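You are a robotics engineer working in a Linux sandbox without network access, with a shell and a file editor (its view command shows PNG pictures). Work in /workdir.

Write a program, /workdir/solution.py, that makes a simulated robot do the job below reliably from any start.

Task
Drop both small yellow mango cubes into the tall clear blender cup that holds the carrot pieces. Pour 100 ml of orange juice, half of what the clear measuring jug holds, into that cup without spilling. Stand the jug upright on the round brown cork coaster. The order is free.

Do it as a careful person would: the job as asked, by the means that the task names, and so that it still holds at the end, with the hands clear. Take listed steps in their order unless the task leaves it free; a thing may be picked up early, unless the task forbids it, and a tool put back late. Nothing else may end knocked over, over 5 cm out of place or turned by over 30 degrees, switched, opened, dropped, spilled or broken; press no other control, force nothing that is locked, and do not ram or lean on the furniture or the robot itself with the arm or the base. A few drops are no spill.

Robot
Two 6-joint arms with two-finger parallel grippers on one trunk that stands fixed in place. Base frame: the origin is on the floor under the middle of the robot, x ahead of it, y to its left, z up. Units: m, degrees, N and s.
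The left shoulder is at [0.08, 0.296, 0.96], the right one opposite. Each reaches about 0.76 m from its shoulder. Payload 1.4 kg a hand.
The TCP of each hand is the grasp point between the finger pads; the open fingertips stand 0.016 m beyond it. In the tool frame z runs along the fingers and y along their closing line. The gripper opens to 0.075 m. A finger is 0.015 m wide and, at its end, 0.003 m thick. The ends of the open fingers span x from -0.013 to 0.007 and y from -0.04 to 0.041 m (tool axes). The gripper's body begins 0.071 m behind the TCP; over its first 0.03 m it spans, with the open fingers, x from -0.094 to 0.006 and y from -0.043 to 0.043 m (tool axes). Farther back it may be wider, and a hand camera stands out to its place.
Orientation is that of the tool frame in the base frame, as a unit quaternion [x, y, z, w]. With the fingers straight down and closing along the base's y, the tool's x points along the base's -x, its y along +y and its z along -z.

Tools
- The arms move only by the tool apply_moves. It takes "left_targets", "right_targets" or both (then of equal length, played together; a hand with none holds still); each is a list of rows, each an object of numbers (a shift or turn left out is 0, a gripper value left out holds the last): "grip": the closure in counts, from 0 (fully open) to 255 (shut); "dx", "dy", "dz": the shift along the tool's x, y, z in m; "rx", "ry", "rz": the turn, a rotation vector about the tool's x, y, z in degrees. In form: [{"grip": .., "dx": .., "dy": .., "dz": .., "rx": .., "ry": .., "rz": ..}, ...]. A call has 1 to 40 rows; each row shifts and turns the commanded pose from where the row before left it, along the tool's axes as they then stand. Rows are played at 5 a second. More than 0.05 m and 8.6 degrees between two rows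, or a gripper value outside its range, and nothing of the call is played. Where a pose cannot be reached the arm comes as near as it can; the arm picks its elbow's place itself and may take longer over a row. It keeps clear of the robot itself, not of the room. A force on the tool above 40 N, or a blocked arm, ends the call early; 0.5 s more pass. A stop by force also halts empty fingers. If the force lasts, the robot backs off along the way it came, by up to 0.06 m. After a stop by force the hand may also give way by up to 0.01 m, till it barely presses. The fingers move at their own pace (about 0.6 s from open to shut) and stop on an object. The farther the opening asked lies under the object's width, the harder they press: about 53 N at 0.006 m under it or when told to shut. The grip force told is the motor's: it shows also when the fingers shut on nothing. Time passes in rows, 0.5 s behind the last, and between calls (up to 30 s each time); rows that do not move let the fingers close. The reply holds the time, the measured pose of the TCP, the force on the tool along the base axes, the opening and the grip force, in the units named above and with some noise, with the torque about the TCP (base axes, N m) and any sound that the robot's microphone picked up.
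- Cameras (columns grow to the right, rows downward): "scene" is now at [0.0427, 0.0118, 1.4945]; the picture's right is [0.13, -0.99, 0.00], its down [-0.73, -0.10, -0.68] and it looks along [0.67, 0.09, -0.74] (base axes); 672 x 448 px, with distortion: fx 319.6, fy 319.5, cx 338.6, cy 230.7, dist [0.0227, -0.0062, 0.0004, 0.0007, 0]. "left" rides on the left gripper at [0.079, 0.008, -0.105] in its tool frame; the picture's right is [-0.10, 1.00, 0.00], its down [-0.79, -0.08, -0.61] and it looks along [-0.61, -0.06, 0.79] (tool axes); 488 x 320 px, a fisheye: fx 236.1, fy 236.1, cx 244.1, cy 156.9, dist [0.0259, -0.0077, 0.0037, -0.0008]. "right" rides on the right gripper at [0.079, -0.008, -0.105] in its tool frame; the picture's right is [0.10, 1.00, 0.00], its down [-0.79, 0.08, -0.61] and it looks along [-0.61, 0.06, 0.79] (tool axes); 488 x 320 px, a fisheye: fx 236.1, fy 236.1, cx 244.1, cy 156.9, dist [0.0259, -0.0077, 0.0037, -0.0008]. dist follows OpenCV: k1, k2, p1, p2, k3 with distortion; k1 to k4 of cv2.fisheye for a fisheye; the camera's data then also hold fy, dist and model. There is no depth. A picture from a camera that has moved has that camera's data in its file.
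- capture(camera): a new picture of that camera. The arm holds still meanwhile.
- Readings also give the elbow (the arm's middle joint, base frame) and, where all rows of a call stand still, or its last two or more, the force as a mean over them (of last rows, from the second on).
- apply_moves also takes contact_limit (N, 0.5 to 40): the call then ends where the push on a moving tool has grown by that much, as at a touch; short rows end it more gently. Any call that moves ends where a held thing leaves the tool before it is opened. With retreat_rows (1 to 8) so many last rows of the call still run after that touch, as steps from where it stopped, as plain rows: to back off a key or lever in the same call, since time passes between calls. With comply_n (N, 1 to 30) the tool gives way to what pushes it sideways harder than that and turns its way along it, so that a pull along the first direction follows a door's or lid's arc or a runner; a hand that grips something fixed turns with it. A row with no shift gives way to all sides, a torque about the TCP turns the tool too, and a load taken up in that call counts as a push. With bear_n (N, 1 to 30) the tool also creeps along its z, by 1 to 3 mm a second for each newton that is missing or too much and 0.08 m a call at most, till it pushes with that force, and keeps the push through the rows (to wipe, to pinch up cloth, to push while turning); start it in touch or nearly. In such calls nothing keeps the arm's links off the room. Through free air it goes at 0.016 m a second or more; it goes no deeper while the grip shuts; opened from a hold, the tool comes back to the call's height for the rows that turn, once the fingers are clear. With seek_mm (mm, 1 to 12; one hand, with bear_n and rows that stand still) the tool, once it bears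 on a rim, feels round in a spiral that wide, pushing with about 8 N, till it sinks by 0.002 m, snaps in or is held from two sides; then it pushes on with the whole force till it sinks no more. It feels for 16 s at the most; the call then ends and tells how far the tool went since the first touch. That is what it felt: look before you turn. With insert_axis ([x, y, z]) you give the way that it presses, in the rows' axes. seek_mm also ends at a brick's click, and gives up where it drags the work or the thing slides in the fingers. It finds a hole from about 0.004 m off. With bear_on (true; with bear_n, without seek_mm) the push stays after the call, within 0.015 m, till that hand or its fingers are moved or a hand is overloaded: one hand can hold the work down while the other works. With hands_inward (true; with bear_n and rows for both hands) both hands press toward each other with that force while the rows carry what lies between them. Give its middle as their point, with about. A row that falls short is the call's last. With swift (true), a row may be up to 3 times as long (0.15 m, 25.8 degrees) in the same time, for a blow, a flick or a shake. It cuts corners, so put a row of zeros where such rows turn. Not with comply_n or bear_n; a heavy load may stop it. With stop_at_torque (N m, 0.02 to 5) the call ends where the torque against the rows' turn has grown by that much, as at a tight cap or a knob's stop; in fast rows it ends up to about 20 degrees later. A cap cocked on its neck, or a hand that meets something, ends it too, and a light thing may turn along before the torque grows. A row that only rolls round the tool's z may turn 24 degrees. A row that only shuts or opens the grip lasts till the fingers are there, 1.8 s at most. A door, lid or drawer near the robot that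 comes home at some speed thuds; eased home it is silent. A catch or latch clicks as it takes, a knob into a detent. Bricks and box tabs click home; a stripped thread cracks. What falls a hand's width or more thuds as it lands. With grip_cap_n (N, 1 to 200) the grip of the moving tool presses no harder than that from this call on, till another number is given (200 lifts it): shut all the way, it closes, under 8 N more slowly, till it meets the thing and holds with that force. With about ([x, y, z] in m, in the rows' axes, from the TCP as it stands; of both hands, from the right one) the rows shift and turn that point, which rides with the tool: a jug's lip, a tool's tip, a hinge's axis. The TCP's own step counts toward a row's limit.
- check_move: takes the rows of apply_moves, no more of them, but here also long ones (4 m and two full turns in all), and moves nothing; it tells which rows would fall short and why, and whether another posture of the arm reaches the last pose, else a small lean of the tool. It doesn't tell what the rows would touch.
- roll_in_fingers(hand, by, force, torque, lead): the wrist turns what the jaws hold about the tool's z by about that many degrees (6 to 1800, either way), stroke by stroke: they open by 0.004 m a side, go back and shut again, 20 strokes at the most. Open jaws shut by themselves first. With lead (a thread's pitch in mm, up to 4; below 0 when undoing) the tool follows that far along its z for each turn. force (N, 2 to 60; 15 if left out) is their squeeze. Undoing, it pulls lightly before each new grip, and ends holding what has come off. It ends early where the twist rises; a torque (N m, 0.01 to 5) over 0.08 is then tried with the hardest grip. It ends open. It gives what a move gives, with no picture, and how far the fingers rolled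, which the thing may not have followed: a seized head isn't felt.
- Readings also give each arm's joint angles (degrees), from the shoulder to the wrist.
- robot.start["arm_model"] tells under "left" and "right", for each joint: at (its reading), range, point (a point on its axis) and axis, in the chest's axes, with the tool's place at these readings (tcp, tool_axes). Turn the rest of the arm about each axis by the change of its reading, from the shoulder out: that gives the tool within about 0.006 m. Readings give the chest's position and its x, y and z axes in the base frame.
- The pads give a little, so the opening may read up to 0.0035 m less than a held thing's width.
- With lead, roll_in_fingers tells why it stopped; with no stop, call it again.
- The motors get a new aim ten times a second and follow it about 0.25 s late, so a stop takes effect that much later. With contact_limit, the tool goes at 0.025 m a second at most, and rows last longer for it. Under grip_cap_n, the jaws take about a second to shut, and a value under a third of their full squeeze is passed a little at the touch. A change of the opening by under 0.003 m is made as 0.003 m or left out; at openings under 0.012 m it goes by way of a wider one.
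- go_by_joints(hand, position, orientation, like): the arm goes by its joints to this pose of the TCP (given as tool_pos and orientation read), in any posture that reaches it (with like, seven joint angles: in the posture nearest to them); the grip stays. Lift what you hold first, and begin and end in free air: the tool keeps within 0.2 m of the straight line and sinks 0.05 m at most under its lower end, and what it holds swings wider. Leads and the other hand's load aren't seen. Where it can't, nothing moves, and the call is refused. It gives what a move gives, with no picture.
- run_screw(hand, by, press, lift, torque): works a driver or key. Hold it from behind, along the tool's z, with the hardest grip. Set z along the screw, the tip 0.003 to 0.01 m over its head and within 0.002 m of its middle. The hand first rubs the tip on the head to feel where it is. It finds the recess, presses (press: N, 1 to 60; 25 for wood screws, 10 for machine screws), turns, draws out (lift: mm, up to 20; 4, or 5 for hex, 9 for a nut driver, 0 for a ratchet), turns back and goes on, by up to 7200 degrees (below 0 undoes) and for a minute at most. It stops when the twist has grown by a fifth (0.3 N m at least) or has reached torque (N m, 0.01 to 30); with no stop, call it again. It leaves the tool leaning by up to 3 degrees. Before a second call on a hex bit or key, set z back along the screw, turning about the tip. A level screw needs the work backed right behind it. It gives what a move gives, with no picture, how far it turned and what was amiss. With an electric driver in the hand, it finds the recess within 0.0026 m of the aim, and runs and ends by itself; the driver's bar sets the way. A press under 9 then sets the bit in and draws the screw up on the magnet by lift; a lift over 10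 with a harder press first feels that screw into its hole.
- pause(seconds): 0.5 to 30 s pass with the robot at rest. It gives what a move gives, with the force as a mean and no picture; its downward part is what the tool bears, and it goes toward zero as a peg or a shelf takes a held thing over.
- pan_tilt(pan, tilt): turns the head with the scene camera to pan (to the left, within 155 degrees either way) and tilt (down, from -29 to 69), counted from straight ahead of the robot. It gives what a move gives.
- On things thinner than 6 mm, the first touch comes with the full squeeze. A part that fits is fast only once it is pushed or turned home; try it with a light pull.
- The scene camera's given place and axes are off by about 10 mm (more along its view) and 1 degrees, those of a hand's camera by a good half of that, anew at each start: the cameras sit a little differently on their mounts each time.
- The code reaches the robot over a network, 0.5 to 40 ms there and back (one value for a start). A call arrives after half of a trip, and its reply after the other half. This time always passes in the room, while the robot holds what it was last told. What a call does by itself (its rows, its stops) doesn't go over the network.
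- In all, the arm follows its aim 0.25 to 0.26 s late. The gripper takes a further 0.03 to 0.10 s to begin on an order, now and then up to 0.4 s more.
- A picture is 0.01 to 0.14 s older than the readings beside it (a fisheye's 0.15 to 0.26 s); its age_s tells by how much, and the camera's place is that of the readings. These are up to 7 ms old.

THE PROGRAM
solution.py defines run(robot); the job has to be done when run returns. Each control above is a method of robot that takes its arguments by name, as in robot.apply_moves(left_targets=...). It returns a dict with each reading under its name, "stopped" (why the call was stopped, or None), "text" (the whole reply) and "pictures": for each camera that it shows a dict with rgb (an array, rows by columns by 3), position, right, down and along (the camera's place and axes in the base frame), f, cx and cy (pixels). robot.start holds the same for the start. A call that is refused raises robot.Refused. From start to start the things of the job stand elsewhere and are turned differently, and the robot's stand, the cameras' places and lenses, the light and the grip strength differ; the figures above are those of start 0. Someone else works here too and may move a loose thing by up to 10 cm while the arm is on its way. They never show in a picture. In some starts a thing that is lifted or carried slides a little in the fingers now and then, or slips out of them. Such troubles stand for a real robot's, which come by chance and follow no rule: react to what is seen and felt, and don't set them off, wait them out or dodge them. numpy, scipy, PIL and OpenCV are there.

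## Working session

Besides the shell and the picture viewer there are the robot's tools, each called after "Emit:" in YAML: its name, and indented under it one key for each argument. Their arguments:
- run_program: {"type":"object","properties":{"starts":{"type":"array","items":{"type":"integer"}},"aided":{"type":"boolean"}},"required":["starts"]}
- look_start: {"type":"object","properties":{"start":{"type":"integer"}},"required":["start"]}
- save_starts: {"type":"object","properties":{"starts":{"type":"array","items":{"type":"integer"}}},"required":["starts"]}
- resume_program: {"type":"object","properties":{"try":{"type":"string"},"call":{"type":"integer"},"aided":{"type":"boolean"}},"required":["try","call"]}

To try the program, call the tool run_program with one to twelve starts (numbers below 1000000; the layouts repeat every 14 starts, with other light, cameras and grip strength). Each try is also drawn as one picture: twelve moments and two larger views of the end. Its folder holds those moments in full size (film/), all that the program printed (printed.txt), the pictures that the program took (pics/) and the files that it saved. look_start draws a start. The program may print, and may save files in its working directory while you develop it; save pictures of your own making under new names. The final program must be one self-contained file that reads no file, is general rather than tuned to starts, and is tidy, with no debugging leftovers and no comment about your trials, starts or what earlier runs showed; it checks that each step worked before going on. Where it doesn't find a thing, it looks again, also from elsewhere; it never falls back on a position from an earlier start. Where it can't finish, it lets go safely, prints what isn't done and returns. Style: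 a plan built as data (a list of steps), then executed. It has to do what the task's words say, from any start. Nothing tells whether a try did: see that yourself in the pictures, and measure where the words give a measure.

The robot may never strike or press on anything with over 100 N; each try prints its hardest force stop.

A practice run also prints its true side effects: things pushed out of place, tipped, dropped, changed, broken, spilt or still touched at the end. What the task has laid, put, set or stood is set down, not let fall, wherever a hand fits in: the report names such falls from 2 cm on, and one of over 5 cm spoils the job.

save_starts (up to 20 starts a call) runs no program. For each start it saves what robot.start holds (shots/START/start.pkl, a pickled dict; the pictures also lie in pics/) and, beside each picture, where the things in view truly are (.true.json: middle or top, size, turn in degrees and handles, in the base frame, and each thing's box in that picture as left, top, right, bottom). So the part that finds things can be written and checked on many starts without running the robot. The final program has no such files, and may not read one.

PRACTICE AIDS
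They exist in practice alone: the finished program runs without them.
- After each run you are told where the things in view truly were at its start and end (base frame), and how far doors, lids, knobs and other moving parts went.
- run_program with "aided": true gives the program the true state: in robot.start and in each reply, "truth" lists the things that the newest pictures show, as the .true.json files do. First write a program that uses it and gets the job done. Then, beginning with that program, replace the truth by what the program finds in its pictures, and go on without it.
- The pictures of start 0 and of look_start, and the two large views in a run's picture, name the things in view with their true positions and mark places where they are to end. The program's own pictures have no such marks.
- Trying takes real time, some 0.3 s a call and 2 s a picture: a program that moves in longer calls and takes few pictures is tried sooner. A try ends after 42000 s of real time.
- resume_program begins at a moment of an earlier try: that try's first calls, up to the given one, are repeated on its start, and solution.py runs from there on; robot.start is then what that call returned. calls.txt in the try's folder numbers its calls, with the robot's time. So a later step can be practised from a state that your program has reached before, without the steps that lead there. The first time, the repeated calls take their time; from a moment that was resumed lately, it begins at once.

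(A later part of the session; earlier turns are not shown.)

Emit:
run_program:
  starts: [603820,15751,712756,5547,506594,740899,270626]

```text
start 603820: the program ran to its end; ended at 289 s after 197 calls; force stops 0; side effects: none; picture: runs/079_start603820/film.png
truly, at the start (base frame, m): mango piece middle [0.627, -0.159, 0.933], turned 178.0 degrees; blender cup middle [0.53, -0.001, 0.995], turned -90.0 degrees; mango piece middle [0.593, -0.296, 0.932], turned 89.0 degrees; measuring jug middle [0.436, 0.229, 0.972], turned 75.0 degrees; coaster middle [0.411, -0.034, 0.903], turned 107.0 degrees; top island utensil unit drawer middle [0.552, 0.33, 0.78], slid to 0.0 (shut 0.0, open 0.475)
truly, at the end (base frame, m): blender cup middle [0.53, -0.001, 0.995], turned -90.0 degrees; measuring jug middle [0.41, -0.016, 0.978], turned 96.0 degrees; coaster middle [0.411, -0.034, 0.903], turned 107.0 degrees
truly, parts that move: top island utensil unit drawer slides from 0 (shut) to 475 (open) mm: 0 at the start, 0 to 0 on the way, 0 at the end; second island utensil unit drawer slides from 0 (shut) to 475 (open) mm: 0 at the start, 0 to 0 on the way, 0 at the end
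Cubes dropped: 2. Juice poured, as seen in the jug: 93 ml.

start 15751: the program ran to its end; ended at 304 s after 199 calls; force stops 0; side effects: none; picture: runs/079_start15751/film.png
truly, at the start (base frame, m): mango piece middle [0.606, -0.175, 0.933], turned 140.0 degrees; blender cup middle [0.53, -0.051, 0.995], turned -90.0 degrees; mango piece middle [0.655, -0.339, 0.932], turned 11.0 degrees; measuring jug middle [0.523, 0.139, 0.972], turned -130.0 degrees; coaster middle [0.412, -0.193, 0.903], turned 45.0 degrees; top island utensil unit drawer middle [0.552, 0.28, 0.78], slid to 0.0 (shut 0.0, open 0.475); carrot piece middle [0.521, -0.046, 0.938], turned -39.0 degrees; carrot piece middle [0.548, -0.04, 0.964], turned 22.0 degrees; carrot piece middle [0.523, -0.057, 0.961], turned -5.0 degrees; carrot piece middle [0.523, -0.064, 0.985], turned 64.0 degrees; carrot piece middle [0.522, -0.051, 0.915], turned 5.0 degrees; mango middle [0.729, 0.302, 0.926], turned -21.0 degrees; carrot piece middle [0.544, -0.047, 0.914], turned 5.0 degrees; carrot piece middle [0.542, -0.066, 0.941], turned 12.0 degrees
truly, at the end (base frame, m): blender cup middle [0.53, -0.051, 0.995], turned -90.0 degrees; measuring jug middle [0.405, -0.211, 0.978], turned -117.0 degrees; coaster middle [0.412, -0.193, 0.903], turned 45.0 degrees
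truly, parts that move: top island utensil unit drawer slides from 0 (shut) to 475 (open) mm: 0 at the start, 0 to 0 on the way, 0 at the end
Trying to drop both mango cubes into the blender cup: the fingers did not get the mango cube.
Cubes dropped: 2. Juice poured, as seen in the jug: 94 ml.

start 712756: the program ran to its end; ended at 312 s after 205 calls; force stops 0; side effects: none; picture: runs/079_start712756/film.png
truly, at the start (base frame, m): mango piece middle [0.603, -0.109, 0.933], turned 162.0 degrees; blender cup middle [0.53, -0.001, 0.995], turned -90.0 degrees; mango piece middle [0.652, -0.312, 0.932], turned 12.0 degrees; measuring jug middle [0.511, 0.273, 0.972], turned 75.0 degrees; coaster middle [0.355, -0.218, 0.903], turned 92.0 degrees; top island utensil unit drawer middle [0.552, 0.33, 0.78], slid to 0.0 (shut 0.0, open 0.475); carrot piece middle [0.521, 0.004, 0.938], turned -39.0 degrees; carrot piece middle [0.548, 0.01, 0.964], turned 22.0 degrees; carrot piece middle [0.523, -0.007, 0.961], turned -5.0 degrees; carrot piece middle [0.523, -0.014, 0.985], turned 64.0 degrees; carrot piece middle [0.522, -0.001, 0.915], turned 5.0 degrees; carrot piece middle [0.544, 0.003, 0.914], turned 5.0 degrees; carrot piece middle [0.542, -0.016, 0.941], turned 12.0 degrees; mango middle [0.729, 0.352, 0.926], turned -21.0 degrees
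truly, at the end (base frame, m): blender cup middle [0.53, -0.001, 0.995], turned -90.0 degrees; measuring jug middle [0.357, -0.201, 0.978], turned 88.0 degrees; coaster middle [0.355, -0.218, 0.903], turned 92.0 degrees
truly, parts that move: top island utensil unit drawer slides from 0 (shut) to 475 (open) mm: 0 at the start, 0 to 0 on the way, 0 at the end; second island utensil unit drawer slides from 0 (shut) to 475 (open) mm: 0 at the start, 0 to 0 on the way, 0 at the end
Cubes dropped: 2. Juice poured, as seen in the jug: 95 ml.

start 5547: the program ran to its end; ended at 307 s after 197 calls; force stops 0; side effects: none; picture: runs/079_start5547/film.png
truly, at the start (base frame, m): mango piece middle [0.603, -0.217, 0.933], turned 136.0 degrees; blender cup middle [0.53, -0.051, 0.995], turned -90.0 degrees; mango piece middle [0.614, -0.34, 0.932], turned 119.0 degrees; measuring jug middle [0.428, 0.115, 0.972], turned -114.0 degrees; coaster middle [0.5, -0.231, 0.903], turned 102.0 degrees; top island utensil unit drawer middle [0.552, 0.28, 0.78], slid to 0.0 (shut 0.0, open 0.475); carrot piece middle [0.521, -0.046, 0.938], turned -39.0 degrees; carrot piece middle [0.548, -0.04, 0.964], turned 22.0 degrees; carrot piece middle [0.523, -0.057, 0.961], turned -5.0 degrees; carrot piece middle [0.523, -0.064, 0.985], turned 64.0 degrees; mango middle [0.729, 0.302, 0.926], turned -21.0 degrees; carrot piece middle [0.522, -0.051, 0.915], turned 5.0 degrees; carrot piece middle [0.544, -0.047, 0.914], turned 5.0 degrees; carrot piece middle [0.542, -0.066, 0.941], turned 12.0 degrees
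truly, at the end (base frame, m): blender cup middle [0.53, -0.051, 0.995], turned -90.0 degrees; measuring jug middle [0.49, -0.239, 0.978], turned -148.0 degrees; coaster middle [0.5, -0.231, 0.903], turned 102.0 degrees
truly, parts that move: top island utensil unit drawer slides from 0 (shut) to 475 (open) mm: 0 at the start, 0 to 0 on the way, 0 at the end
Cubes dropped: 2. Juice poured, as seen in the jug: 96 ml.

start 506594: the program ran to its end; ended at 441 s after 286 calls; force stops 1, the hardest at 40 N; side effects: none; picture: runs/079_start506594/film.png
truly, at the start (base frame, m): mango piece middle [0.615, -0.049, 0.933], turned -33.0 degrees; blender cup middle [0.53, 0.099, 0.995], turned -90.0 degrees; mango piece middle [0.685, -0.208, 0.932], turned -95.0 degrees; measuring jug middle [0.587, 0.267, 0.972], turned 89.0 degrees; coaster middle [0.453, -0.196, 0.903], turned -85.0 degrees; carrot piece middle [0.521, 0.104, 0.938], turned -39.0 degrees; carrot piece middle [0.523, 0.086, 0.985], turned 64.0 degrees; carrot piece middle [0.523, 0.093, 0.961], turned -5.0 degrees; carrot piece middle [0.548, 0.11, 0.964], turned 22.0 degrees; carrot piece middle [0.522, 0.099, 0.915], turned 5.0 degrees; carrot piece middle [0.544, 0.103, 0.914], turned 5.0 degrees; carrot piece middle [0.542, 0.084, 0.941], turned 12.0 degrees; top island utensil unit drawer middle [0.552, 0.43, 0.78], slid to 0.0 (shut 0.0, open 0.475)
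truly, at the end (base frame, m): blender cup middle [0.53, 0.099, 0.995], turned -90.0 degrees; measuring jug middle [0.454, -0.182, 0.978], turned 79.0 degrees; coaster middle [0.453, -0.196, 0.903], turned -85.0 degrees; top island utensil unit drawer middle [0.552, 0.43, 0.78], slid to 0.0 (shut 0.0, open 0.475)
truly, parts that move: top island utensil unit drawer slides from 0 (shut) to 475 (open) mm: 0 at the start, 0 to 0 on the way, 0 at the end; second island utensil unit drawer slides from 0 (shut) to 475 (open) mm: 0 at the start, 0 to 0 on the way, 0 at the end
Trying to pour 100 ml of juice into the blender cup: stopped in row 8 (left hand): the force on the tool passed its limit at 40 N (the readings are from after the stop); the commanded pose is now the measured one.
Trying to pour 100 ml of juice into the blender cup: the jug has slid down to the fingertips.
Cubes dropped: 2. Juice poured, as seen in the jug: 102 ml.

start 740899: the program ran to its end; ended at 322 s after 210 calls; force stops 0; side effects: none; picture: runs/079_start740899/film.png
truly, at the start (base frame, m): mango piece middle [0.641, -0.088, 0.933], turned 91.0 degrees; blender cup middle [0.58, 0.049, 0.995], turned -90.0 degrees; mango piece middle [0.643, -0.229, 0.932], turned 65.0 degrees; measuring jug middle [0.522, 0.27, 0.972], turned 25.0 degrees; coaster middle [0.476, -0.132, 0.903], turned 34.0 degrees; top island utensil unit drawer middle [0.602, 0.38, 0.78], slid to 0.0 (shut 0.0, open 0.475); right island crockery cupboard door middle [0.404, -0.319, 0.511], turned to 0.0 degrees (shut 0.0, open 108.0); second island utensil unit drawer middle [0.602, 0.38, 0.636], slid to 0.0 (shut 0.0, open 0.475); carrot piece middle [0.571, 0.054, 0.938],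 turned -39.0 degrees; carrot piece middle [0.572, 0.049, 0.915], turned 5.0 degrees; carrot piece middle [0.594, 0.053, 0.914], turned 5.0 degrees; carrot piece middle [0.573, 0.043, 0.961], turned -5.0 degrees; carrot piece middle [0.573, 0.036, 0.985], turned 64.0 degrees; carrot piece middle [0.598, 0.06, 0.964], turned 22.0 degrees; carrot piece middle [0.592, 0.034, 0.941], turned 12.0 degrees
truly, at the end (base frame, m): blender cup middle [0.58, 0.049, 0.995], turned -90.0 degrees; measuring jug middle [0.473, -0.15, 0.978], turned -101.0 degrees; coaster middle [0.476, -0.132, 0.903], turned 34.0 degrees
truly, parts that move: top island utensil unit drawer slides from 0 (shut) to 475 (open) mm: 0 at the start, 0 to 0 on the way, 0 at the end; right island crockery cupboard door turns from 0 (shut) to 108 (open) degrees: 0 at the start, 0 to 0 on the way, 0 at the end; second island utensil unit drawer slides from 0 (shut) to 475 (open) mm: 0 at the start, 0 to 0 on the way, 0 at the end
Cubes dropped: 2. Juice poured, as seen in the jug: 102 ml.

start 270626: the program ran to its end; ended at 367 s after 234 calls; force stops 0; side effects: none; picture: runs/079_start270626/film.png
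truly, at the start (base frame, m): mango piece middle [0.612, -0.049, 0.933], turned 147.0 degrees; blender cup middle [0.53, 0.099, 0.995], turned -90.0 degrees; mango piece middle [0.684, -0.195, 0.932], turned 35.0 degrees; measuring jug middle [0.542, 0.299, 0.972], turned 62.0 degrees; coaster middle [0.416, 0.085, 0.903], turned -9.0 degrees; carrot piece middle [0.521, 0.104, 0.938], turned -39.0 degrees; carrot piece middle [0.523, 0.086, 0.985], turned 64.0 degrees; carrot piece middle [0.523, 0.093, 0.961], turned -5.0 degrees; carrot piece middle [0.548, 0.11, 0.964], turned 22.0 degrees; carrot piece middle [0.522, 0.099, 0.915], turned 5.0 degrees; carrot piece middle [0.544, 0.103, 0.914], turned 5.0 degrees; carrot piece middle [0.542, 0.084, 0.941], turned 12.0 degrees; top island utensil unit drawer middle [0.552, 0.43, 0.78], slid to 0.0 (shut 0.0, open 0.475)
truly, at the end (base frame, m): blender cup middle [0.53, 0.099, 0.995], turned -90.0 degrees; measuring jug middle [0.421, 0.066, 0.978], turned -77.0 degrees; coaster middle [0.416, 0.085, 0.903], turned -9.0 degrees
truly, parts that move: top island utensil unit drawer slides from 0 (shut) to 475 (open) mm: 0 at the start, 0 to 0 on the way, 0 at the end; second island utensil unit drawer slides from 0 (shut) to 475 (open) mm: 0 at the start, 0 to 0 on the way, 0 at the end
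Trying to drop both mango cubes into the blender cup: the fingers did not get the mango cube.
Cubes dropped: 2. Juice poured, as seen in the jug: 104 ml.
```

```bash
cd /workdir/dev; cat verify.py | head -80; python3 verify.py '079_*'
```

```text
from lab import *
from cuplev2 import height
from PIL import Image
import os
def load(f):
    p=json.load(open(f[:-4]+'.json'));p['rgb']=np.array(Image.open(f).convert('RGB'));v=View(p);v.raw=p;return v
def crop(v,X,w,h,size):
    c=v.pixels(X);im=cv2.getRectSubPix(v.raw['rgb'],(w,h),(float(c[0]),float(c[1])))
    return cv2.resize(np.ascontiguousarray(im[::-1,::-1]) if v.fisheye else im,size,interpolation=cv2.INTER_CUBIC)
rows=[]
for d in sorted(sum([glob.glob(f'/workdir/runs/{p}') for p in sys.argv[1:]],[])):
    run=os.path.basename(d);F=sorted(glob.glob(d+'/pics/*.png'))
    S=load([f for f in F if 'scene' in f and abs(json.load(open(f[:-4]+'.json'))['along'][1])<.05][-1]);S0=load([f for f in F if 'scene' in f][2]);cup=find_cup(S0)
    t,b=height(S,cup)
    print(run,'cup level %.1f mm -> about %.0f ml'%(t-b,103+2*(t-b-59)))
    H=[(f,np.array(json.load(open(f[:-4]+'.json'))['position'])) for f in F if 'scene' not in f]
    W=[f for f,p in H if sum(norm(p-q)<.002 for _,q in H)>=7 and f>F[len(F)//2]]
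    a,z=load(W[-9 if len(W)>9 else 2]),load(W[-1])
    ims=[crop(S,at(cup,.93)+[0,-.06,0],270,170,(445,280)),crop(S,at(cup,1.0),56,76,(206,280)),crop(a,at(cup,.985),84,104,(226,280))]
    im=np.hstack(ims);cv2.putText(im,run,(3,14),0,.5,(0,255,0));rows.append(im)
save(cv2.resize(tile(rows,2),None,fx=.85,fy=.85,interpolation=cv2.INTER_AREA),'z')
079_start15751 cup level 60.3 mm -> about 106 ml
079_start270626 cup level 54.0 mm -> about 93 ml
079_start506594 cup level 53.9 mm -> about 93 ml
079_start5547 cup level 60.0 mm -> about 105 ml
079_start603820 cup level 52.8 mm -> about 91 ml
079_start712756 cup level 59.8 mm -> about 105 ml
079_start740899 cup level 55.5 mm -> about 96 ml
```

```bash
cd /workdir; sed -n 420,900p solution.py
```

```text
def disc_mean(image, outer, inner=0.):
    n = int(outer / CELL)
    r = np.hypot(*np.mgrid[-n:n + 1, -n:n + 1]) * CELL
    kernel = ((r <= outer) & (r >= inner)).astype(np.float32)
    return cv2.filter2D(image.astype(np.float32), -1, kernel / kernel.sum())


def juice_ml(level, up=UP):
    """What the jug holds under a level; the level is measured along up, given in the jug's frame."""
    z = JUG_FLOOR + (np.arange(2000) + .5) / 2000 * (JUG_H - JUG_FLOOR)
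    c = np.clip((level - z * up[2]) / (norm(up[:2]) + 1e-4) / jug_r(z), -1, 1)
    return 1e6 * (JUG_H - JUG_FLOOR) * np.mean(jug_r(z) ** 2 * (np.arccos(-c) + c * np.sqrt(1 - c * c)))


def juice_level(ml, up=UP):
    return brentq(lambda level: juice_ml(level, up) - ml, -.16, .16)


def juice_points(level, up=UP):
    """The wetted part of the wall, in the jug's frame."""
    foot, top = ring(jug_r(JUG_FLOOR), JUG_FLOOR, 120), ring(jug_r(JUG_H), JUG_H, 120)
    wet = (level - foot @ up) / ((top - foot) @ up)
    keep = wet >= min(0, np.sort(wet)[-9])
    foot, rise = foot[keep], ((top - foot) * np.clip(wet, 0, 1)[:, None])[keep]
    return np.concatenate([foot + k * rise for k in (0, .25, .5, .75, 1)])


def standing_juice(x, foot=TABLE):
    return np.r_[ring(jug_r(JUG_FLOOR), JUG_FLOOR), ring(jug_r(x[2]), x[2])] + at(x, foot)


def juicy(view):
    """Warmth, with the glare of a lamp on the juice counted in."""
    glare = ndimage.binary_opening(view.rgb.min(2) > 215, np.ones((4, 4)))
    return np.maximum(view.warm, .65 * blur(glare.astype(np.float32), .8))


def fit_juice(views, guess, foot=TABLE, reaches=(8, 4, 2.5)):
    return fit_outline([(v, juicy(v)) for v in views], lambda x: standing_juice(x, foot), guess, [.04] * 3, reaches)


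def fit_coaster(views, guess, reaches=(8, 4, 2.5)):
    disc = np.r_[ring(COASTER_R, TABLE + .001), ring(COASTER_R, TABLE + COASTER_H)]
    x, seen = fit_outline([(v, v.warm) for v in views], lambda y: disc * [y[2], y[2], 1] + at(y, 0), at(guess, 1),
                          [.04, .04, .007], reaches)
    return x[:2], seen


def find_discs(view, expected=None):
    """The juice in the standing jug as (x, y, level), and the coaster's middle; None for what doesn't show.

    Where the juice is expected less of its outline will do, as the coaster's rim may run into it.
    """
    tan = view.plan(((juicy(view) > .25) & (np.abs(view.tint + .02) < .07)).astype(np.float32), TABLE + .012)
    juices, coasters = [(.75 if view.fisheye else .58, None)], [(.7, None)]
    for p in summits(disc_mean(tan, .054) - disc_mean(tan, .08, .064) - .25, 6, .07):
        x, seen = fit_juice([view], at(p, .025))
        inside = view.pixels(np.r_[ring(.025, JUG_FLOOR), ring(.04, JUG_FLOOR)] + at(x, TABLE))
        warmth, tint = np.percentile(sample(view.warm, inside), 80), np.median(sample(view.tint, inside))
        if warmth > .63 and -.06 < tint < .025 and .006 < x[2] < .05:
            juices.append((seen + .2 * (expected is not None and norm(x - expected) < .03), x))
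        elif .38 < warmth < .63 and -.04 < tint < -.005:
            x, seen = fit_coaster([view], p)
            coasters.append((seen, x))
    return [max(fits, key=lambda fit: fit[0])[1] for fits in (juices, coasters)]


def mark_contrast(view, points, up):
    """How well a red stroke, narrow along up, shows at these points: from -1 to 1."""
    tint = blur(view.tint, .5)
    on, over, under = (sample(tint, view.pixels(points + k * up)) for k in (0, .0055, -.0055))
    calm = np.exp(-((over - under) / .05) ** 2) * (1 - sample(view.hidden, view.pixels(points)))
    return np.tanh((on - (over + under) / 2) / .04) * calm


def find_handle(views, base):
    """The way that the handle of a jug on this base points, read off its scale; and its lead over any other way."""
    yaws, sizes = np.arange(0, 360, 1.), np.arange(.96, 1.06, .015)
    points = np.array([MARKS @ spin(UP, yaw).T for yaw in yaws])
    outward = points * [1, 1, 0] / norm(points[..., :2], axis=-1, keepdims=True)
    points, score = put(base, sizes[:, None, None, None] * points), 0
    for view in views:
        ray = points - view.T[:3, 3]
        facing = np.abs((ray * outward).sum(-1)) / norm(ray[..., :2], axis=-1)
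        score = score + (mark_contrast(view, points, UP) * np.minimum(1.5 * facing, 1)).mean(-1)
    score = ndimage.gaussian_filter1d(score, 1.5, mode='wrap').max(0)
    best = yaws[score.argmax()]
    return wrap(best), score.max() - score[np.abs(wrap(yaws - best)) > 45].max()


def find_rim(view, guess, grip, spread, over_rim=.002):
    """The jug's pose near a guess, from its rim and scale seen close up; and how well they show.

    The spread tells how far it may have shifted (out, along, up) and turned at the grip, and turned on its own axis.
    The grip lies on the wall, or by over_rim above it at most.
    """
    light, up = np.log(view.rgb[..., 0] + 10), guess[:3, 2]
    out = grip - guess[:3, 3] - up * (up @ (grip - guess[:3, 3]))
    axes = np.array([out / norm(out), np.cross(up, out) / norm(out), up])
    dice = np.random.default_rng(0)

    def poses(x):
        x = x * spread
        lean = Rotation.from_rotvec(x[:, 3:6] @ axes).as_matrix()
        R = lean @ guess[:3, :3] @ Rotation.from_rotvec(x[:, 6:] * UP).as_matrix()
        return R, grip + x[:, :3] @ axes + lean @ (guess[:3, 3] - grip)

    def rate(x, soft):
        R, origin = poses(x)
        rim, marks = (points @ R.transpose(0, 2, 1) + origin[:, None] for points in (RIM, MARKS))
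        over, under = (view.pixels(rim + k * R[:, None, :, 2]) for k in (.0007 * soft, -.0007 * soft))
        step = sum(np.tanh((sample(image, over) - sample(image, under)) / size)
                   for image, size in ((blur(light, .7 * soft), .06), (blur(view.tint, .7 * soft), .008)))
        step = step * (1 - sample(view.hidden, over)) * (1 - sample(view.hidden, under))
        loose = np.maximum(((grip - origin) * R[:, :, 2]).sum(1) - JUG_H - over_rim, 0)
        return step.mean(1) + mark_contrast(view, marks, R[:, None, :, 2]).mean(1) - 100 * loose

    crowd = np.r_[dice.normal(size=(1500, 7)), .25 * dice.normal(size=(300, 7))]
    for soft in np.maximum(np.geomspace(5, .7, 32), 1.2):
        best = crowd[np.argsort(.006 * (crowd ** 2).sum(1) - rate(crowd, soft))[:30]]
        a, b, c = best[dice.integers(30, size=(3, 220))]
        crowd = np.r_[best, a + .5 * (b - c) + .01 * dice.normal(size=a.shape)]
    (R,), (origin,) = poses(best[:1])
    return pose(R, origin), rate(best[:1], 1.2)[0]


def measure_juice(view, jug, ml):
    """From the outline of the juice in a held jug: the ml, how far the jug is off its place, and the share seen."""
    middle = put(jug, .05 * UP)

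    def moved(x):
        R = rot(x[4:])
        return pose(R @ jug[:3, :3], middle + x[1:4] + R @ (jug[:3, 3] - middle))

    def shape(x):
        return put(moved(x), juice_points(x[0], moved(x)[2, :3]))

    orange = blur(view.rgb[..., 0] - view.rgb[..., 2], .6) / 150
    x, seen = fit_outline([(view, orange)], shape, [juice_level(ml, jug[2, :3])] + [0] * 6,
                          np.repeat([.02, .004, .008], [1, 3, 3]), (14, 7, 3, 2.5))
    return juice_ml(x[0], moved(x)[2, :3]), x[1:4], seen


def fit_cup(views, guess, reaches=(8, 4, 2.5)):
    sights = [(v, np.clip(blur(v.tint, .7), 0, .06)) for v in views]
    x, seen = fit_outline(sights, lambda y: CUP_POINTS * [y[2], y[2], 1] + at(y, TABLE), at(guess, 1),
                          [.04] * 3, reaches, .004)
    return x[:2], seen


def find_cup(view):
    """The middle of the purple-tinted cup with carrot in its foot, or None."""
    purple = ((view.tint > .018) & (view.hidden == 0)).astype(np.float32)
    glass = purple * (view.warm < .2)
    carrot = ((view.tint > .05) & (view.warm > .4)).astype(np.float32)
    score = disc_mean(view.plan(carrot, TABLE + .04), .024) * disc_mean(view.plan(purple, TABLE + .01), .024)
    score *= disc_mean(view.plan(glass, TABLE + .15), .04)
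    score *= 1 - disc_mean(view.plan(purple, TABLE + .01), .06, .04)
    fits = [fit_cup([view], p) for p in summits(score - .05, 3, .08)]
    return next((x for x, seen in fits if seen > .4), None)


def mango_coloured(view):
    return ndimage.binary_opening((view.tint < -.07) & (view.warm > .5), np.ones((2, 2)))


def yellow_blobs(view):
    """Patches of mango colour: the direction to each one's middle, and the angle that it spans."""
    r, g, b = np.moveaxis(view.rgb, 2, 0)
    yellow, blobs = mango_coloured(view), []
    for outline in cv2.findContours(yellow.astype(np.uint8), cv2.RETR_EXTERNAL, cv2.CHAIN_APPROX_SIMPLE)[0]:
        patch = cv2.fillConvexPoly(np.zeros(yellow.shape, np.uint8), cv2.convexHull(outline), 1) > 0
        own = patch & yellow
        if own.sum() >= max(12, .7 * patch.sum()) and np.median((g - b)[own] / np.maximum(r - b, 1)[own]) < .76:
            middle = np.argwhere(patch).mean(0)[::-1]
            ray, right, down = view.rays([middle, middle + [1, 0], middle + [0, 1]])
            blobs.append((view.T[:3, :3] @ ray, np.sqrt(patch.sum() * norm(np.cross(right - ray, down - ray)))))
    return blobs


def find_cubes(view):
    """The middles of cube-sized patches, taken to lie as high as the board; the likeliest first."""
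    eye, found = view.T[:3, 3], []
    for ray, angle in yellow_blobs(view):
        far = (BOARD + CUBE / 2 - eye[2]) / min(ray[2], -1e-3)
        if .6 < angle * far / CUBE < 1.6 and IN_REACH[cell(eye + far * ray)]:
            found.append((abs(angle * far - 1.1 * CUBE), eye + far * ray))
    return [p for _, p in sorted(found, key=lambda item: item[0])]


def sight_cube(view, guess, within):
    """The planes (normal, offset) through the camera that graze a cube-sized yellow patch near a guess, or None."""
    _, g, b = np.moveaxis(blur(view.rgb, .6), 2, 0)
    yellow = np.minimum((g - b) / (g + b + 20), .45) * (view.tint < .1)
    mask = ndimage.binary_opening((yellow > .29) & (view.tint < .05), np.ones((3, 3)))
    scale = view.f[0] / norm(guess - view.T[:3, 3])
    size, uv = CUBE * scale * CELL, np.moveaxis(np.indices(mask.shape)[::-1], 0, -1)
    score = disc_mean(mask, .55 * size) - disc_mean(mask, 1.1 * size, .75 * size)
    score *= norm(uv - view.pixels(guess), axis=-1) < within * scale
    if score.max() < .5:
        return None
    middle = uv.reshape(-1, 2)[score.argmax()]
    patches = ndimage.label(mask & (norm(uv - middle, axis=-1) < .8 * CUBE * scale))[0]
    edge = find_edges(view, yellow, uv[patches == np.bincount(patches[patches > 0]).argmax()], 3, .015)[0]
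    if len(edge) < 40:
        return None
    out = toward(np.arange(0, 360, 7.5))[:, :2]
    edge, along = edge[(edge @ out.T).argmax(0)], out[:, ::-1] * [-1, 1]
    normals = np.cross(view.rays(edge + along), view.rays(edge - along)) @ view.T[:3, :3].T
    normals /= norm(normals, axis=1)[:, None]
    return np.c_[normals, normals @ view.T[:3, 3]]


def fit_block(planes, eye, guess):
    """The pose of the piece that these planes graze and that lies on the ray from eye to guess, or None."""
    faces = np.eye(3), spin([0, 1, 0], 112), spin([0, 1, 0], -112), spin([1, 0, 0], 96), spin([1, 0, 0], -96)
    stands = np.array([spin(UP, yaw) @ R for R in faces for yaw in range(0, 360, 5)])
    corners, ray = BLOCK @ stands.transpose(0, 2, 1), (guess - eye) / norm(guess - eye)
    across, low = np.eye(3) - np.outer(ray, ray), corners[..., 2].min(1) - ROUNDING
    rows = np.r_[np.c_[planes[:, :3], np.ones(len(planes))], np.c_[across, np.zeros(3)], [[0, 0, 0, 1], [0, 0, 1, 0]]]
    offsets = np.c_[planes[:, 3] - (corners @ planes[:, :3].T).max(1),
                    np.tile([*across @ eye, ROUNDING], (len(low), 1))]
    weight, rest = np.r_[np.ones(len(planes)), 2.5, 2.5, 2.5, 3, .1], BOARD
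    for _ in range(3):
        wanted = np.c_[offsets, rest - low]
        fits = wanted * weight @ np.linalg.pinv(rows * weight[:, None]).T
        off = np.abs(wanted - fits @ rows.T)[:, :len(planes)]
        best = (np.minimum(off, .0015).mean(1) * np.where(stands[:, 2, 2] > .9, 1, 1.2)).argmin()
        foot = fits[best, 2] + low[best]
        rest = min((TABLE, BOARD), key=lambda z: abs(z - foot))
        weight[:len(planes)], weight[-1] = 1 / np.hypot(1, off[best] / .0015), 3 if abs(rest - foot) < .007 else .1
    middle = fits[best, :3]
    miss = off[best].mean() + .1 * norm(across @ (middle - eye))
    return pose(stands[best], middle) if miss < .0016 and TABLE < middle[2] < TABLE + .08 else None


def cell(X):
    """The plan's indices of points."""
    ij = np.round((X[..., :2] - GRID[0, 0, :2]) / CELL).astype(int)
    return tuple(np.moveaxis(np.clip(ij, 0, np.array(GRID.shape[:2]) - 1), -1, 0))


# ---------------------------------------------------------------- the arms

HAND = np.array([[-.002, .02, .002, .012], [-.002, -.02, .002, .012], [-.017, .028, -.03, .024],
                 [-.017, -.028, -.03, .024], [-.02, .03, -.068, .03], [-.02, -.03, -.068, .03],
                 [-.068, .03, -.07, .03], [-.068, -.03, -.07, .03], [-.044, 0, -.115, .045],
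                 [-.044, 0, -.166, .05], [-.1, 0, -.166, .04], [.035, 0, -.125, .015],
                 [.087, 0, -.115, .026]])       # balls (x, y, z, r) round fingers, wrist and, last, the camera
PINCH = .046                        # the opening with which the fingers come down round a mango cube
EDGES = [np.linspace(a, b, 8) for y in (PINCH / 2, CUBE / 2) for a, b in (
    ([.003, y, .016], [.0065, y + .028, -.062]), ([0, y, .012], [-.083, y, -.071]),
    ([-.094, 0, -.071], [-.094, .043, -.071]), ([-.094, .043, -.071], [.0065, y + .028, -.062]))]
SLIM_HAND = np.r_[[[x, side * y, z, 0] for x, y, z in np.concatenate(EDGES) for side in (1, -1)],
                  HAND[8:] + [0, 0, 0, .008]]   # the same, with the very edges of the fingers and the gripper's body
TIP = np.array([.006, 0, .016])     # the lowest point of the fingers when they point down and ahead
JUG_BALLS = np.array([[0, 0, .055, .055], [0, 0, .105, .064], [.088, 0, .05, .02], [.088, 0, .11, .02],
                      [-.058, 0, .135, .014]])
GIVE = np.radians([0, 2.2, 3.8, 17, 17, 15])    # how far each joint yields to the full jug, per metre of lever
ROOM, CLEAR = 4, .025                           # degrees kept from joint limits, metres kept from things


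class Arm:
    """One arm: takes poses in the map's frame and allows for how far it truly lies from its readings."""

    def __init__(self, job, side):
        self.job, self.side, self.kin = job, side, Kinematics(job.reading, side)
        self.sign = 1 if side == 'left' else -1
        self.command = self.goal = self.read()
        self.mount = self.told_mount = inv(self.command) @ View(job.reading['pictures'][side]).told
        self.bias = np.zeros(12)        # six joint offsets, then a shift and a turn of the tool
        self.doubt = np.diag(np.repeat([.035, .008, .012], [6, 3, 3]) ** 2)
        self.cube = None                # the tool pose at which it took the cube that it holds
        self.jug = None                 # the jug's pose in the tool frame while this hand has it
        self.load = 0.                  # the weight that it bears, in full jugs
        self.trim = np.zeros(6)         # what steering has added to the joints' aims
        self.home = pose(aim(-10 * self.sign, 56), [.24, .47 * self.sign, 1.11])

    def sense(self, name):
        return np.array(self.job.reading[f'{self.side}_{name}'])

    def read(self):
        return pose(Rotation.from_quat(self.sense('orientation')).as_matrix(), self.sense('tool_pos'))

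    def _effect(self, T):
        return np.c_[self.kin.jacobian(T), np.eye(6)]

    def where(self):
        T = self.read()
        return nudged(T, self._effect(T) @ self.bias)

    def as_read(self, T):
        return nudged(T, -self._effect(nudged(T, -self._effect(T) @ self.bias)) @ self.bias)

    def is_home(self):
        return norm(gap(self.where(), self.home)[:3]) < .04

    def snap(self):
        view = View(self.job.robot.capture(camera=self.side)['pictures'][self.side])
        view.read = view.told @ inv(self.told_mount)
        return view

    def place(self, view):
        """Give a picture of this hand its true pose, as far as the map shows it."""
        view.told = view.read @ self.mount
        view.T = nudged(view.read, self._effect(view.read) @ self.bias) @ self.mount
        return self.job.map.locate(view)

    def learn(self, view):
        """Update the bias from a located picture (a Kalman step)."""
        H = self._effect(view.read)
        P = self.doubt + np.diag(np.repeat([.007, .001, .002], [6, 3, 3]) ** 2)
        gain = P @ H.T @ inv(H @ P @ H.T + np.diag(np.repeat([.0003, .001], 3) ** 2))
        self.bias = self.bias + gain @ (gap(view.T @ inv(self.mount), view.read) - H @ self.bias)
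        self.doubt = P - gain @ H @ P

    def look(self):
        view = self.snap()
        if self.place(view):
            self.learn(view)
        return view

    def _send(self, rows, aims, **options):
        """Play rows that lead through these aims, and keep track of the command if they end early."""
        reply = self.job.reading = self.job.robot.apply_moves(**{f'{self.side}_targets': rows}, **options)
        short = re.search(r'row (\d+):.*?short by ([\d.]+) m and ([\d.]+)', reply['text'])
        self.command, now = aims[-1], self.read()
        if reply['stopped']:
            self.command = now
        elif short:
            T = aims[int(short[1]) - 1]
            self.command = pose((now if float(short[3]) else T)[:3, :3], (now if float(short[2]) else T)[:3, 3])
        else:
            return
        self.goal, self.trim = self.where(), np.zeros(6)
        raise Trouble(reply['stopped'] or f'the {self.side} arm fell short')

    def _aim_for(self, T):
        """The command that brings the tool to T, against the sag under its load."""
        T = self.as_read(T)
        q = self.kin.solve(T)[0] + self.trim
        if self.load:
            lever = T[:3, :3] @ put(self.jug, .045 * UP)
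            q = q + self.load * GIVE * (self.kin.jacobian(T).T @ np.r_[UP, np.cross(lever, UP)])
        q[2] = max(q[2], np.radians(9) - self.kin.crook)
        return self.kin.tool(np.clip(q, self.kin.low + .01, self.kin.high - .01))

    def follow(self, poses, step=.03, turn=7., rest=0):
        """Go through these poses in straight lines, easing in and out, by at most step and turn a row."""
        path = np.concatenate([line(A, B) for A, B in zip([self.goal] + list(poses), poses)])
        aims = [self.command] + [self._aim_for(T) for T in path]
        hops = np.array([gap(B, A) for A, B in zip(aims, aims[1:])])
        run = np.r_[0, np.cumsum(np.maximum(norm(hops[:, :3], axis=1) / step,
                                            np.degrees(norm(hops[:, 3:], axis=1)) / turn) + 1e-9)]
        count = int(run[-1]) + 3
        pace = np.minimum(np.minimum(np.arange(count), np.arange(count)[::-1]) + 1, 3)
        places = np.interp(np.cumsum(pace) / pace.sum() * run[-1], run, np.arange(len(run))) * (1 - 1e-9)
        aims = [nudged(aims[int(k)], hops[int(k)] * (k % 1)) for k in np.r_[places, [places[-1]] * rest]]
        steps = [gap(inv(A) @ B, np.eye(4)) for A, B in zip([self.command] + aims, aims)]
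        rows = [dict(zip(('dx', 'dy', 'dz', 'rx', 'ry', 'rz'), np.r_[d[:3], np.degrees(d[3:])].tolist()))
                for d in steps]
        for i in range(0, len(rows), 40):
            self._send(rows[i:i + 40], aims[i:i + 40])
        self.goal = path[-1]

    def steer(self, gain):
        """Add to the joints' aims a share of what they lag behind the goal."""
        most = .024 + .04 * self.load
        lag = self.kin.solve(self.as_read(self.goal))[0] - self.kin.solve(self.read())[0]
        self.trim = np.clip(self.trim + gain * lag, -most, most)

    def settle(self, T, within=.0018):
        """Go to T, and push on against the joints' friction and sag until the tool is there."""
        self.follow([T], .01, 3)
        for _ in range(3):
            off = gap(self.as_read(T), self.read())
            if norm(off[:3]) < within and norm(off[3:]) < 7 * within:
                break
            self.steer(.9)
            self.follow([T], .01, 3)

    def grip(self, opening, force=200, via=()):
        """Bring the fingers to an opening, by way of others if given; returns the opening that they reach."""
        if via or not opening or abs(self.sense('opening') - opening) > .004:
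            rows = [{'grip': round(255 * (1 - width / .075))} for width in (*via, opening)] + [{'dz': 0.}]
            with suppress(Trouble):
                self._send(rows, [self.command] * len(rows), grip_cap_n=force)
        if opening and self.sense('opening') < opening - .006:
            raise Trouble(f'the {self.side} fingers did not open')
        return float(self.sense('opening'))

    def pinch(self):
        """Close on something soft in short strokes. A stroke overruns its aim, so each aims where the last ended."""
        opening, force = .0278, 0
        while opening > .0125 and force < 2.5:
            reached, force = self.grip(opening, 2, [opening + .005]), self.sense('finger_force')
            opening = min(opening - .0003, reached + .0003 * (1 + force))

    def pinches(self):
        """Whether something soft is between the fingers; they close up first if they feel nothing."""
        return (self.sense('opening') if self.sense('finger_force') > .4 else self.grip(0, 2)) > .008

    def shut(self):
        """Close the empty fingers, so that they hide less of the camera's view."""
        if self.sense('opening') > .003:
            self.grip(0, 10)

    def balls(self, T, jug=None, hand=HAND):
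        """Balls round the hand, what it holds and the forearm, at tool poses: their middles and radii."""
        own = hand if jug is None else np.r_[hand, np.c_[put(jug, JUG_BALLS[:, :3]), JUG_BALLS[:, 3]]]
        middles = own[:, :3] @ np.swapaxes(T[..., :3, :3], -1, -2) + T[..., None, :3, 3]
        return np.concatenate([middles, self.kin.forearm(self.kin.solve(T)[0])], -2), np.r_[own[:, 3], [.05] * 4]

    def room(self, T):
        """The degrees left to the nearest joint limit at tool poses."""
        T = np.array(T)
        T[..., :3, 3] -= self.bias[6:9]
        T[..., :3, :3] = rot(-self.bias[9:]) @ T[..., :3, :3]
        return self.kin.solve(T, self.bias[:6])[1]

    def stand_off(self, T, away, high):
        """A pose so far behind and above T, with the fingers raised as far as the arm's reach demands."""
        ahead = bearing(T[:3, 2])
        poses = np.array([pose(spin(toward(ahead - 90), up) @ T[:3, :3], T[:3, 3] + high * UP - away * toward(ahead))
                          for up in range(30)])
        return poses[np.minimum(self.room(poses), ROOM + 1).argmax()]

    def clearance(self, T, jug=None):
        other = self.job.other(self)
        balls = self.balls(T, jug)
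        return np.minimum(self.job.clearance(*balls), balls_apart(*balls, *other.balls(other.where(), other.jug)))

    def waypoints(self, goal):
        """The two ends of a way, and poses that it may lead through; in all of them a held jug is upright."""
        def turns(swing):
            return [aim(swing, 20), aim(swing, 45)] if self.jug is None else \
                [spin(UP, swing + off - bearing(goal[:3, 2])) @ goal[:3, :3] for off in (-30, 0, 30)]

        nodes = [self.goal, goal]
        for T, back, rise in itertools.product(nodes[:2], (0, .05, .12), (0, .04, .1)):
            nodes.append(shifted(T, rise * UP - back * toward(bearing(T[:3, 2]))))
        for swing, far, z in itertools.product(range(-75, 76, 15), (.28, .38, .48, .56), (1.02, 1.07, 1.125, 1.18)):
            nodes += [pose(R, at(self.kin.base + far * toward(swing), z)) for R in turns(swing)]
        if self.jug is not None:
            for foot in np.r_[ring(.145, .03, 16), ring(.175, .03, 16)] + at(self.job.cup, TABLE):
                nodes += [pose(R, foot - R @ self.jug[:3, 3]) for R in turns(bearing(foot - self.kin.base))]
        return np.array(nodes)

    def route(self, goal):
        """The poses of a short clear way to the goal (A*); a held jug keeps low and over the counter if it can."""
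        nodes = self.waypoints(goal)
        room, clear = self.room(nodes[:2]), self.clearance(nodes[:2], self.jug)
        turns = Rotation.from_matrix(nodes[:, :3, :3])

        def allowed(poses):
            """Near the two ends, as little leeway will do as they have themselves."""
            away = norm(poses[:, None, :3, 3] - nodes[:2, :3, 3], axis=-1)
            need = np.minimum(CLEAR, (clear - .004 + .2 * away).min(1))
            return (self.room(poses) > min(ROOM, *room - 1)) & (self.clearance(poses, self.jug) > need)

        def costs(i):
            length = norm((nodes - nodes[i])[:, :3, 3], axis=1) + .1 * (turns * turns[i].inv()).magnitude()
            if self.jug is not None:
                feet = (nodes @ self.jug)[:, :3, 3]
                length *= 1 + self.job.risk(np.linspace(feet[i], feet, 9)).mean(0)
            return length + .03

        usable, done, queue, onward = np.flatnonzero(allowed(nodes)), set(), [(0, 0, [0])], costs(1)
        while queue:
            _, spent, way = heapq.heappop(queue)
            if way[-1] in done or len(way) > 1 and not allowed(line(nodes[way[-2]], nodes[way[-1]])).all():
                continue
            if way[-1] == 1:
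                return nodes[way[1:]]
            done.add(way[-1])
            cost = spent + costs(way[-1])
            for i in set(usable) - done:
                heapq.heappush(queue, (cost[i] + (i != 1) * onward[i], cost[i], way + [i]))
        raise Trouble(f'the {self.side} arm has no clear way')
```

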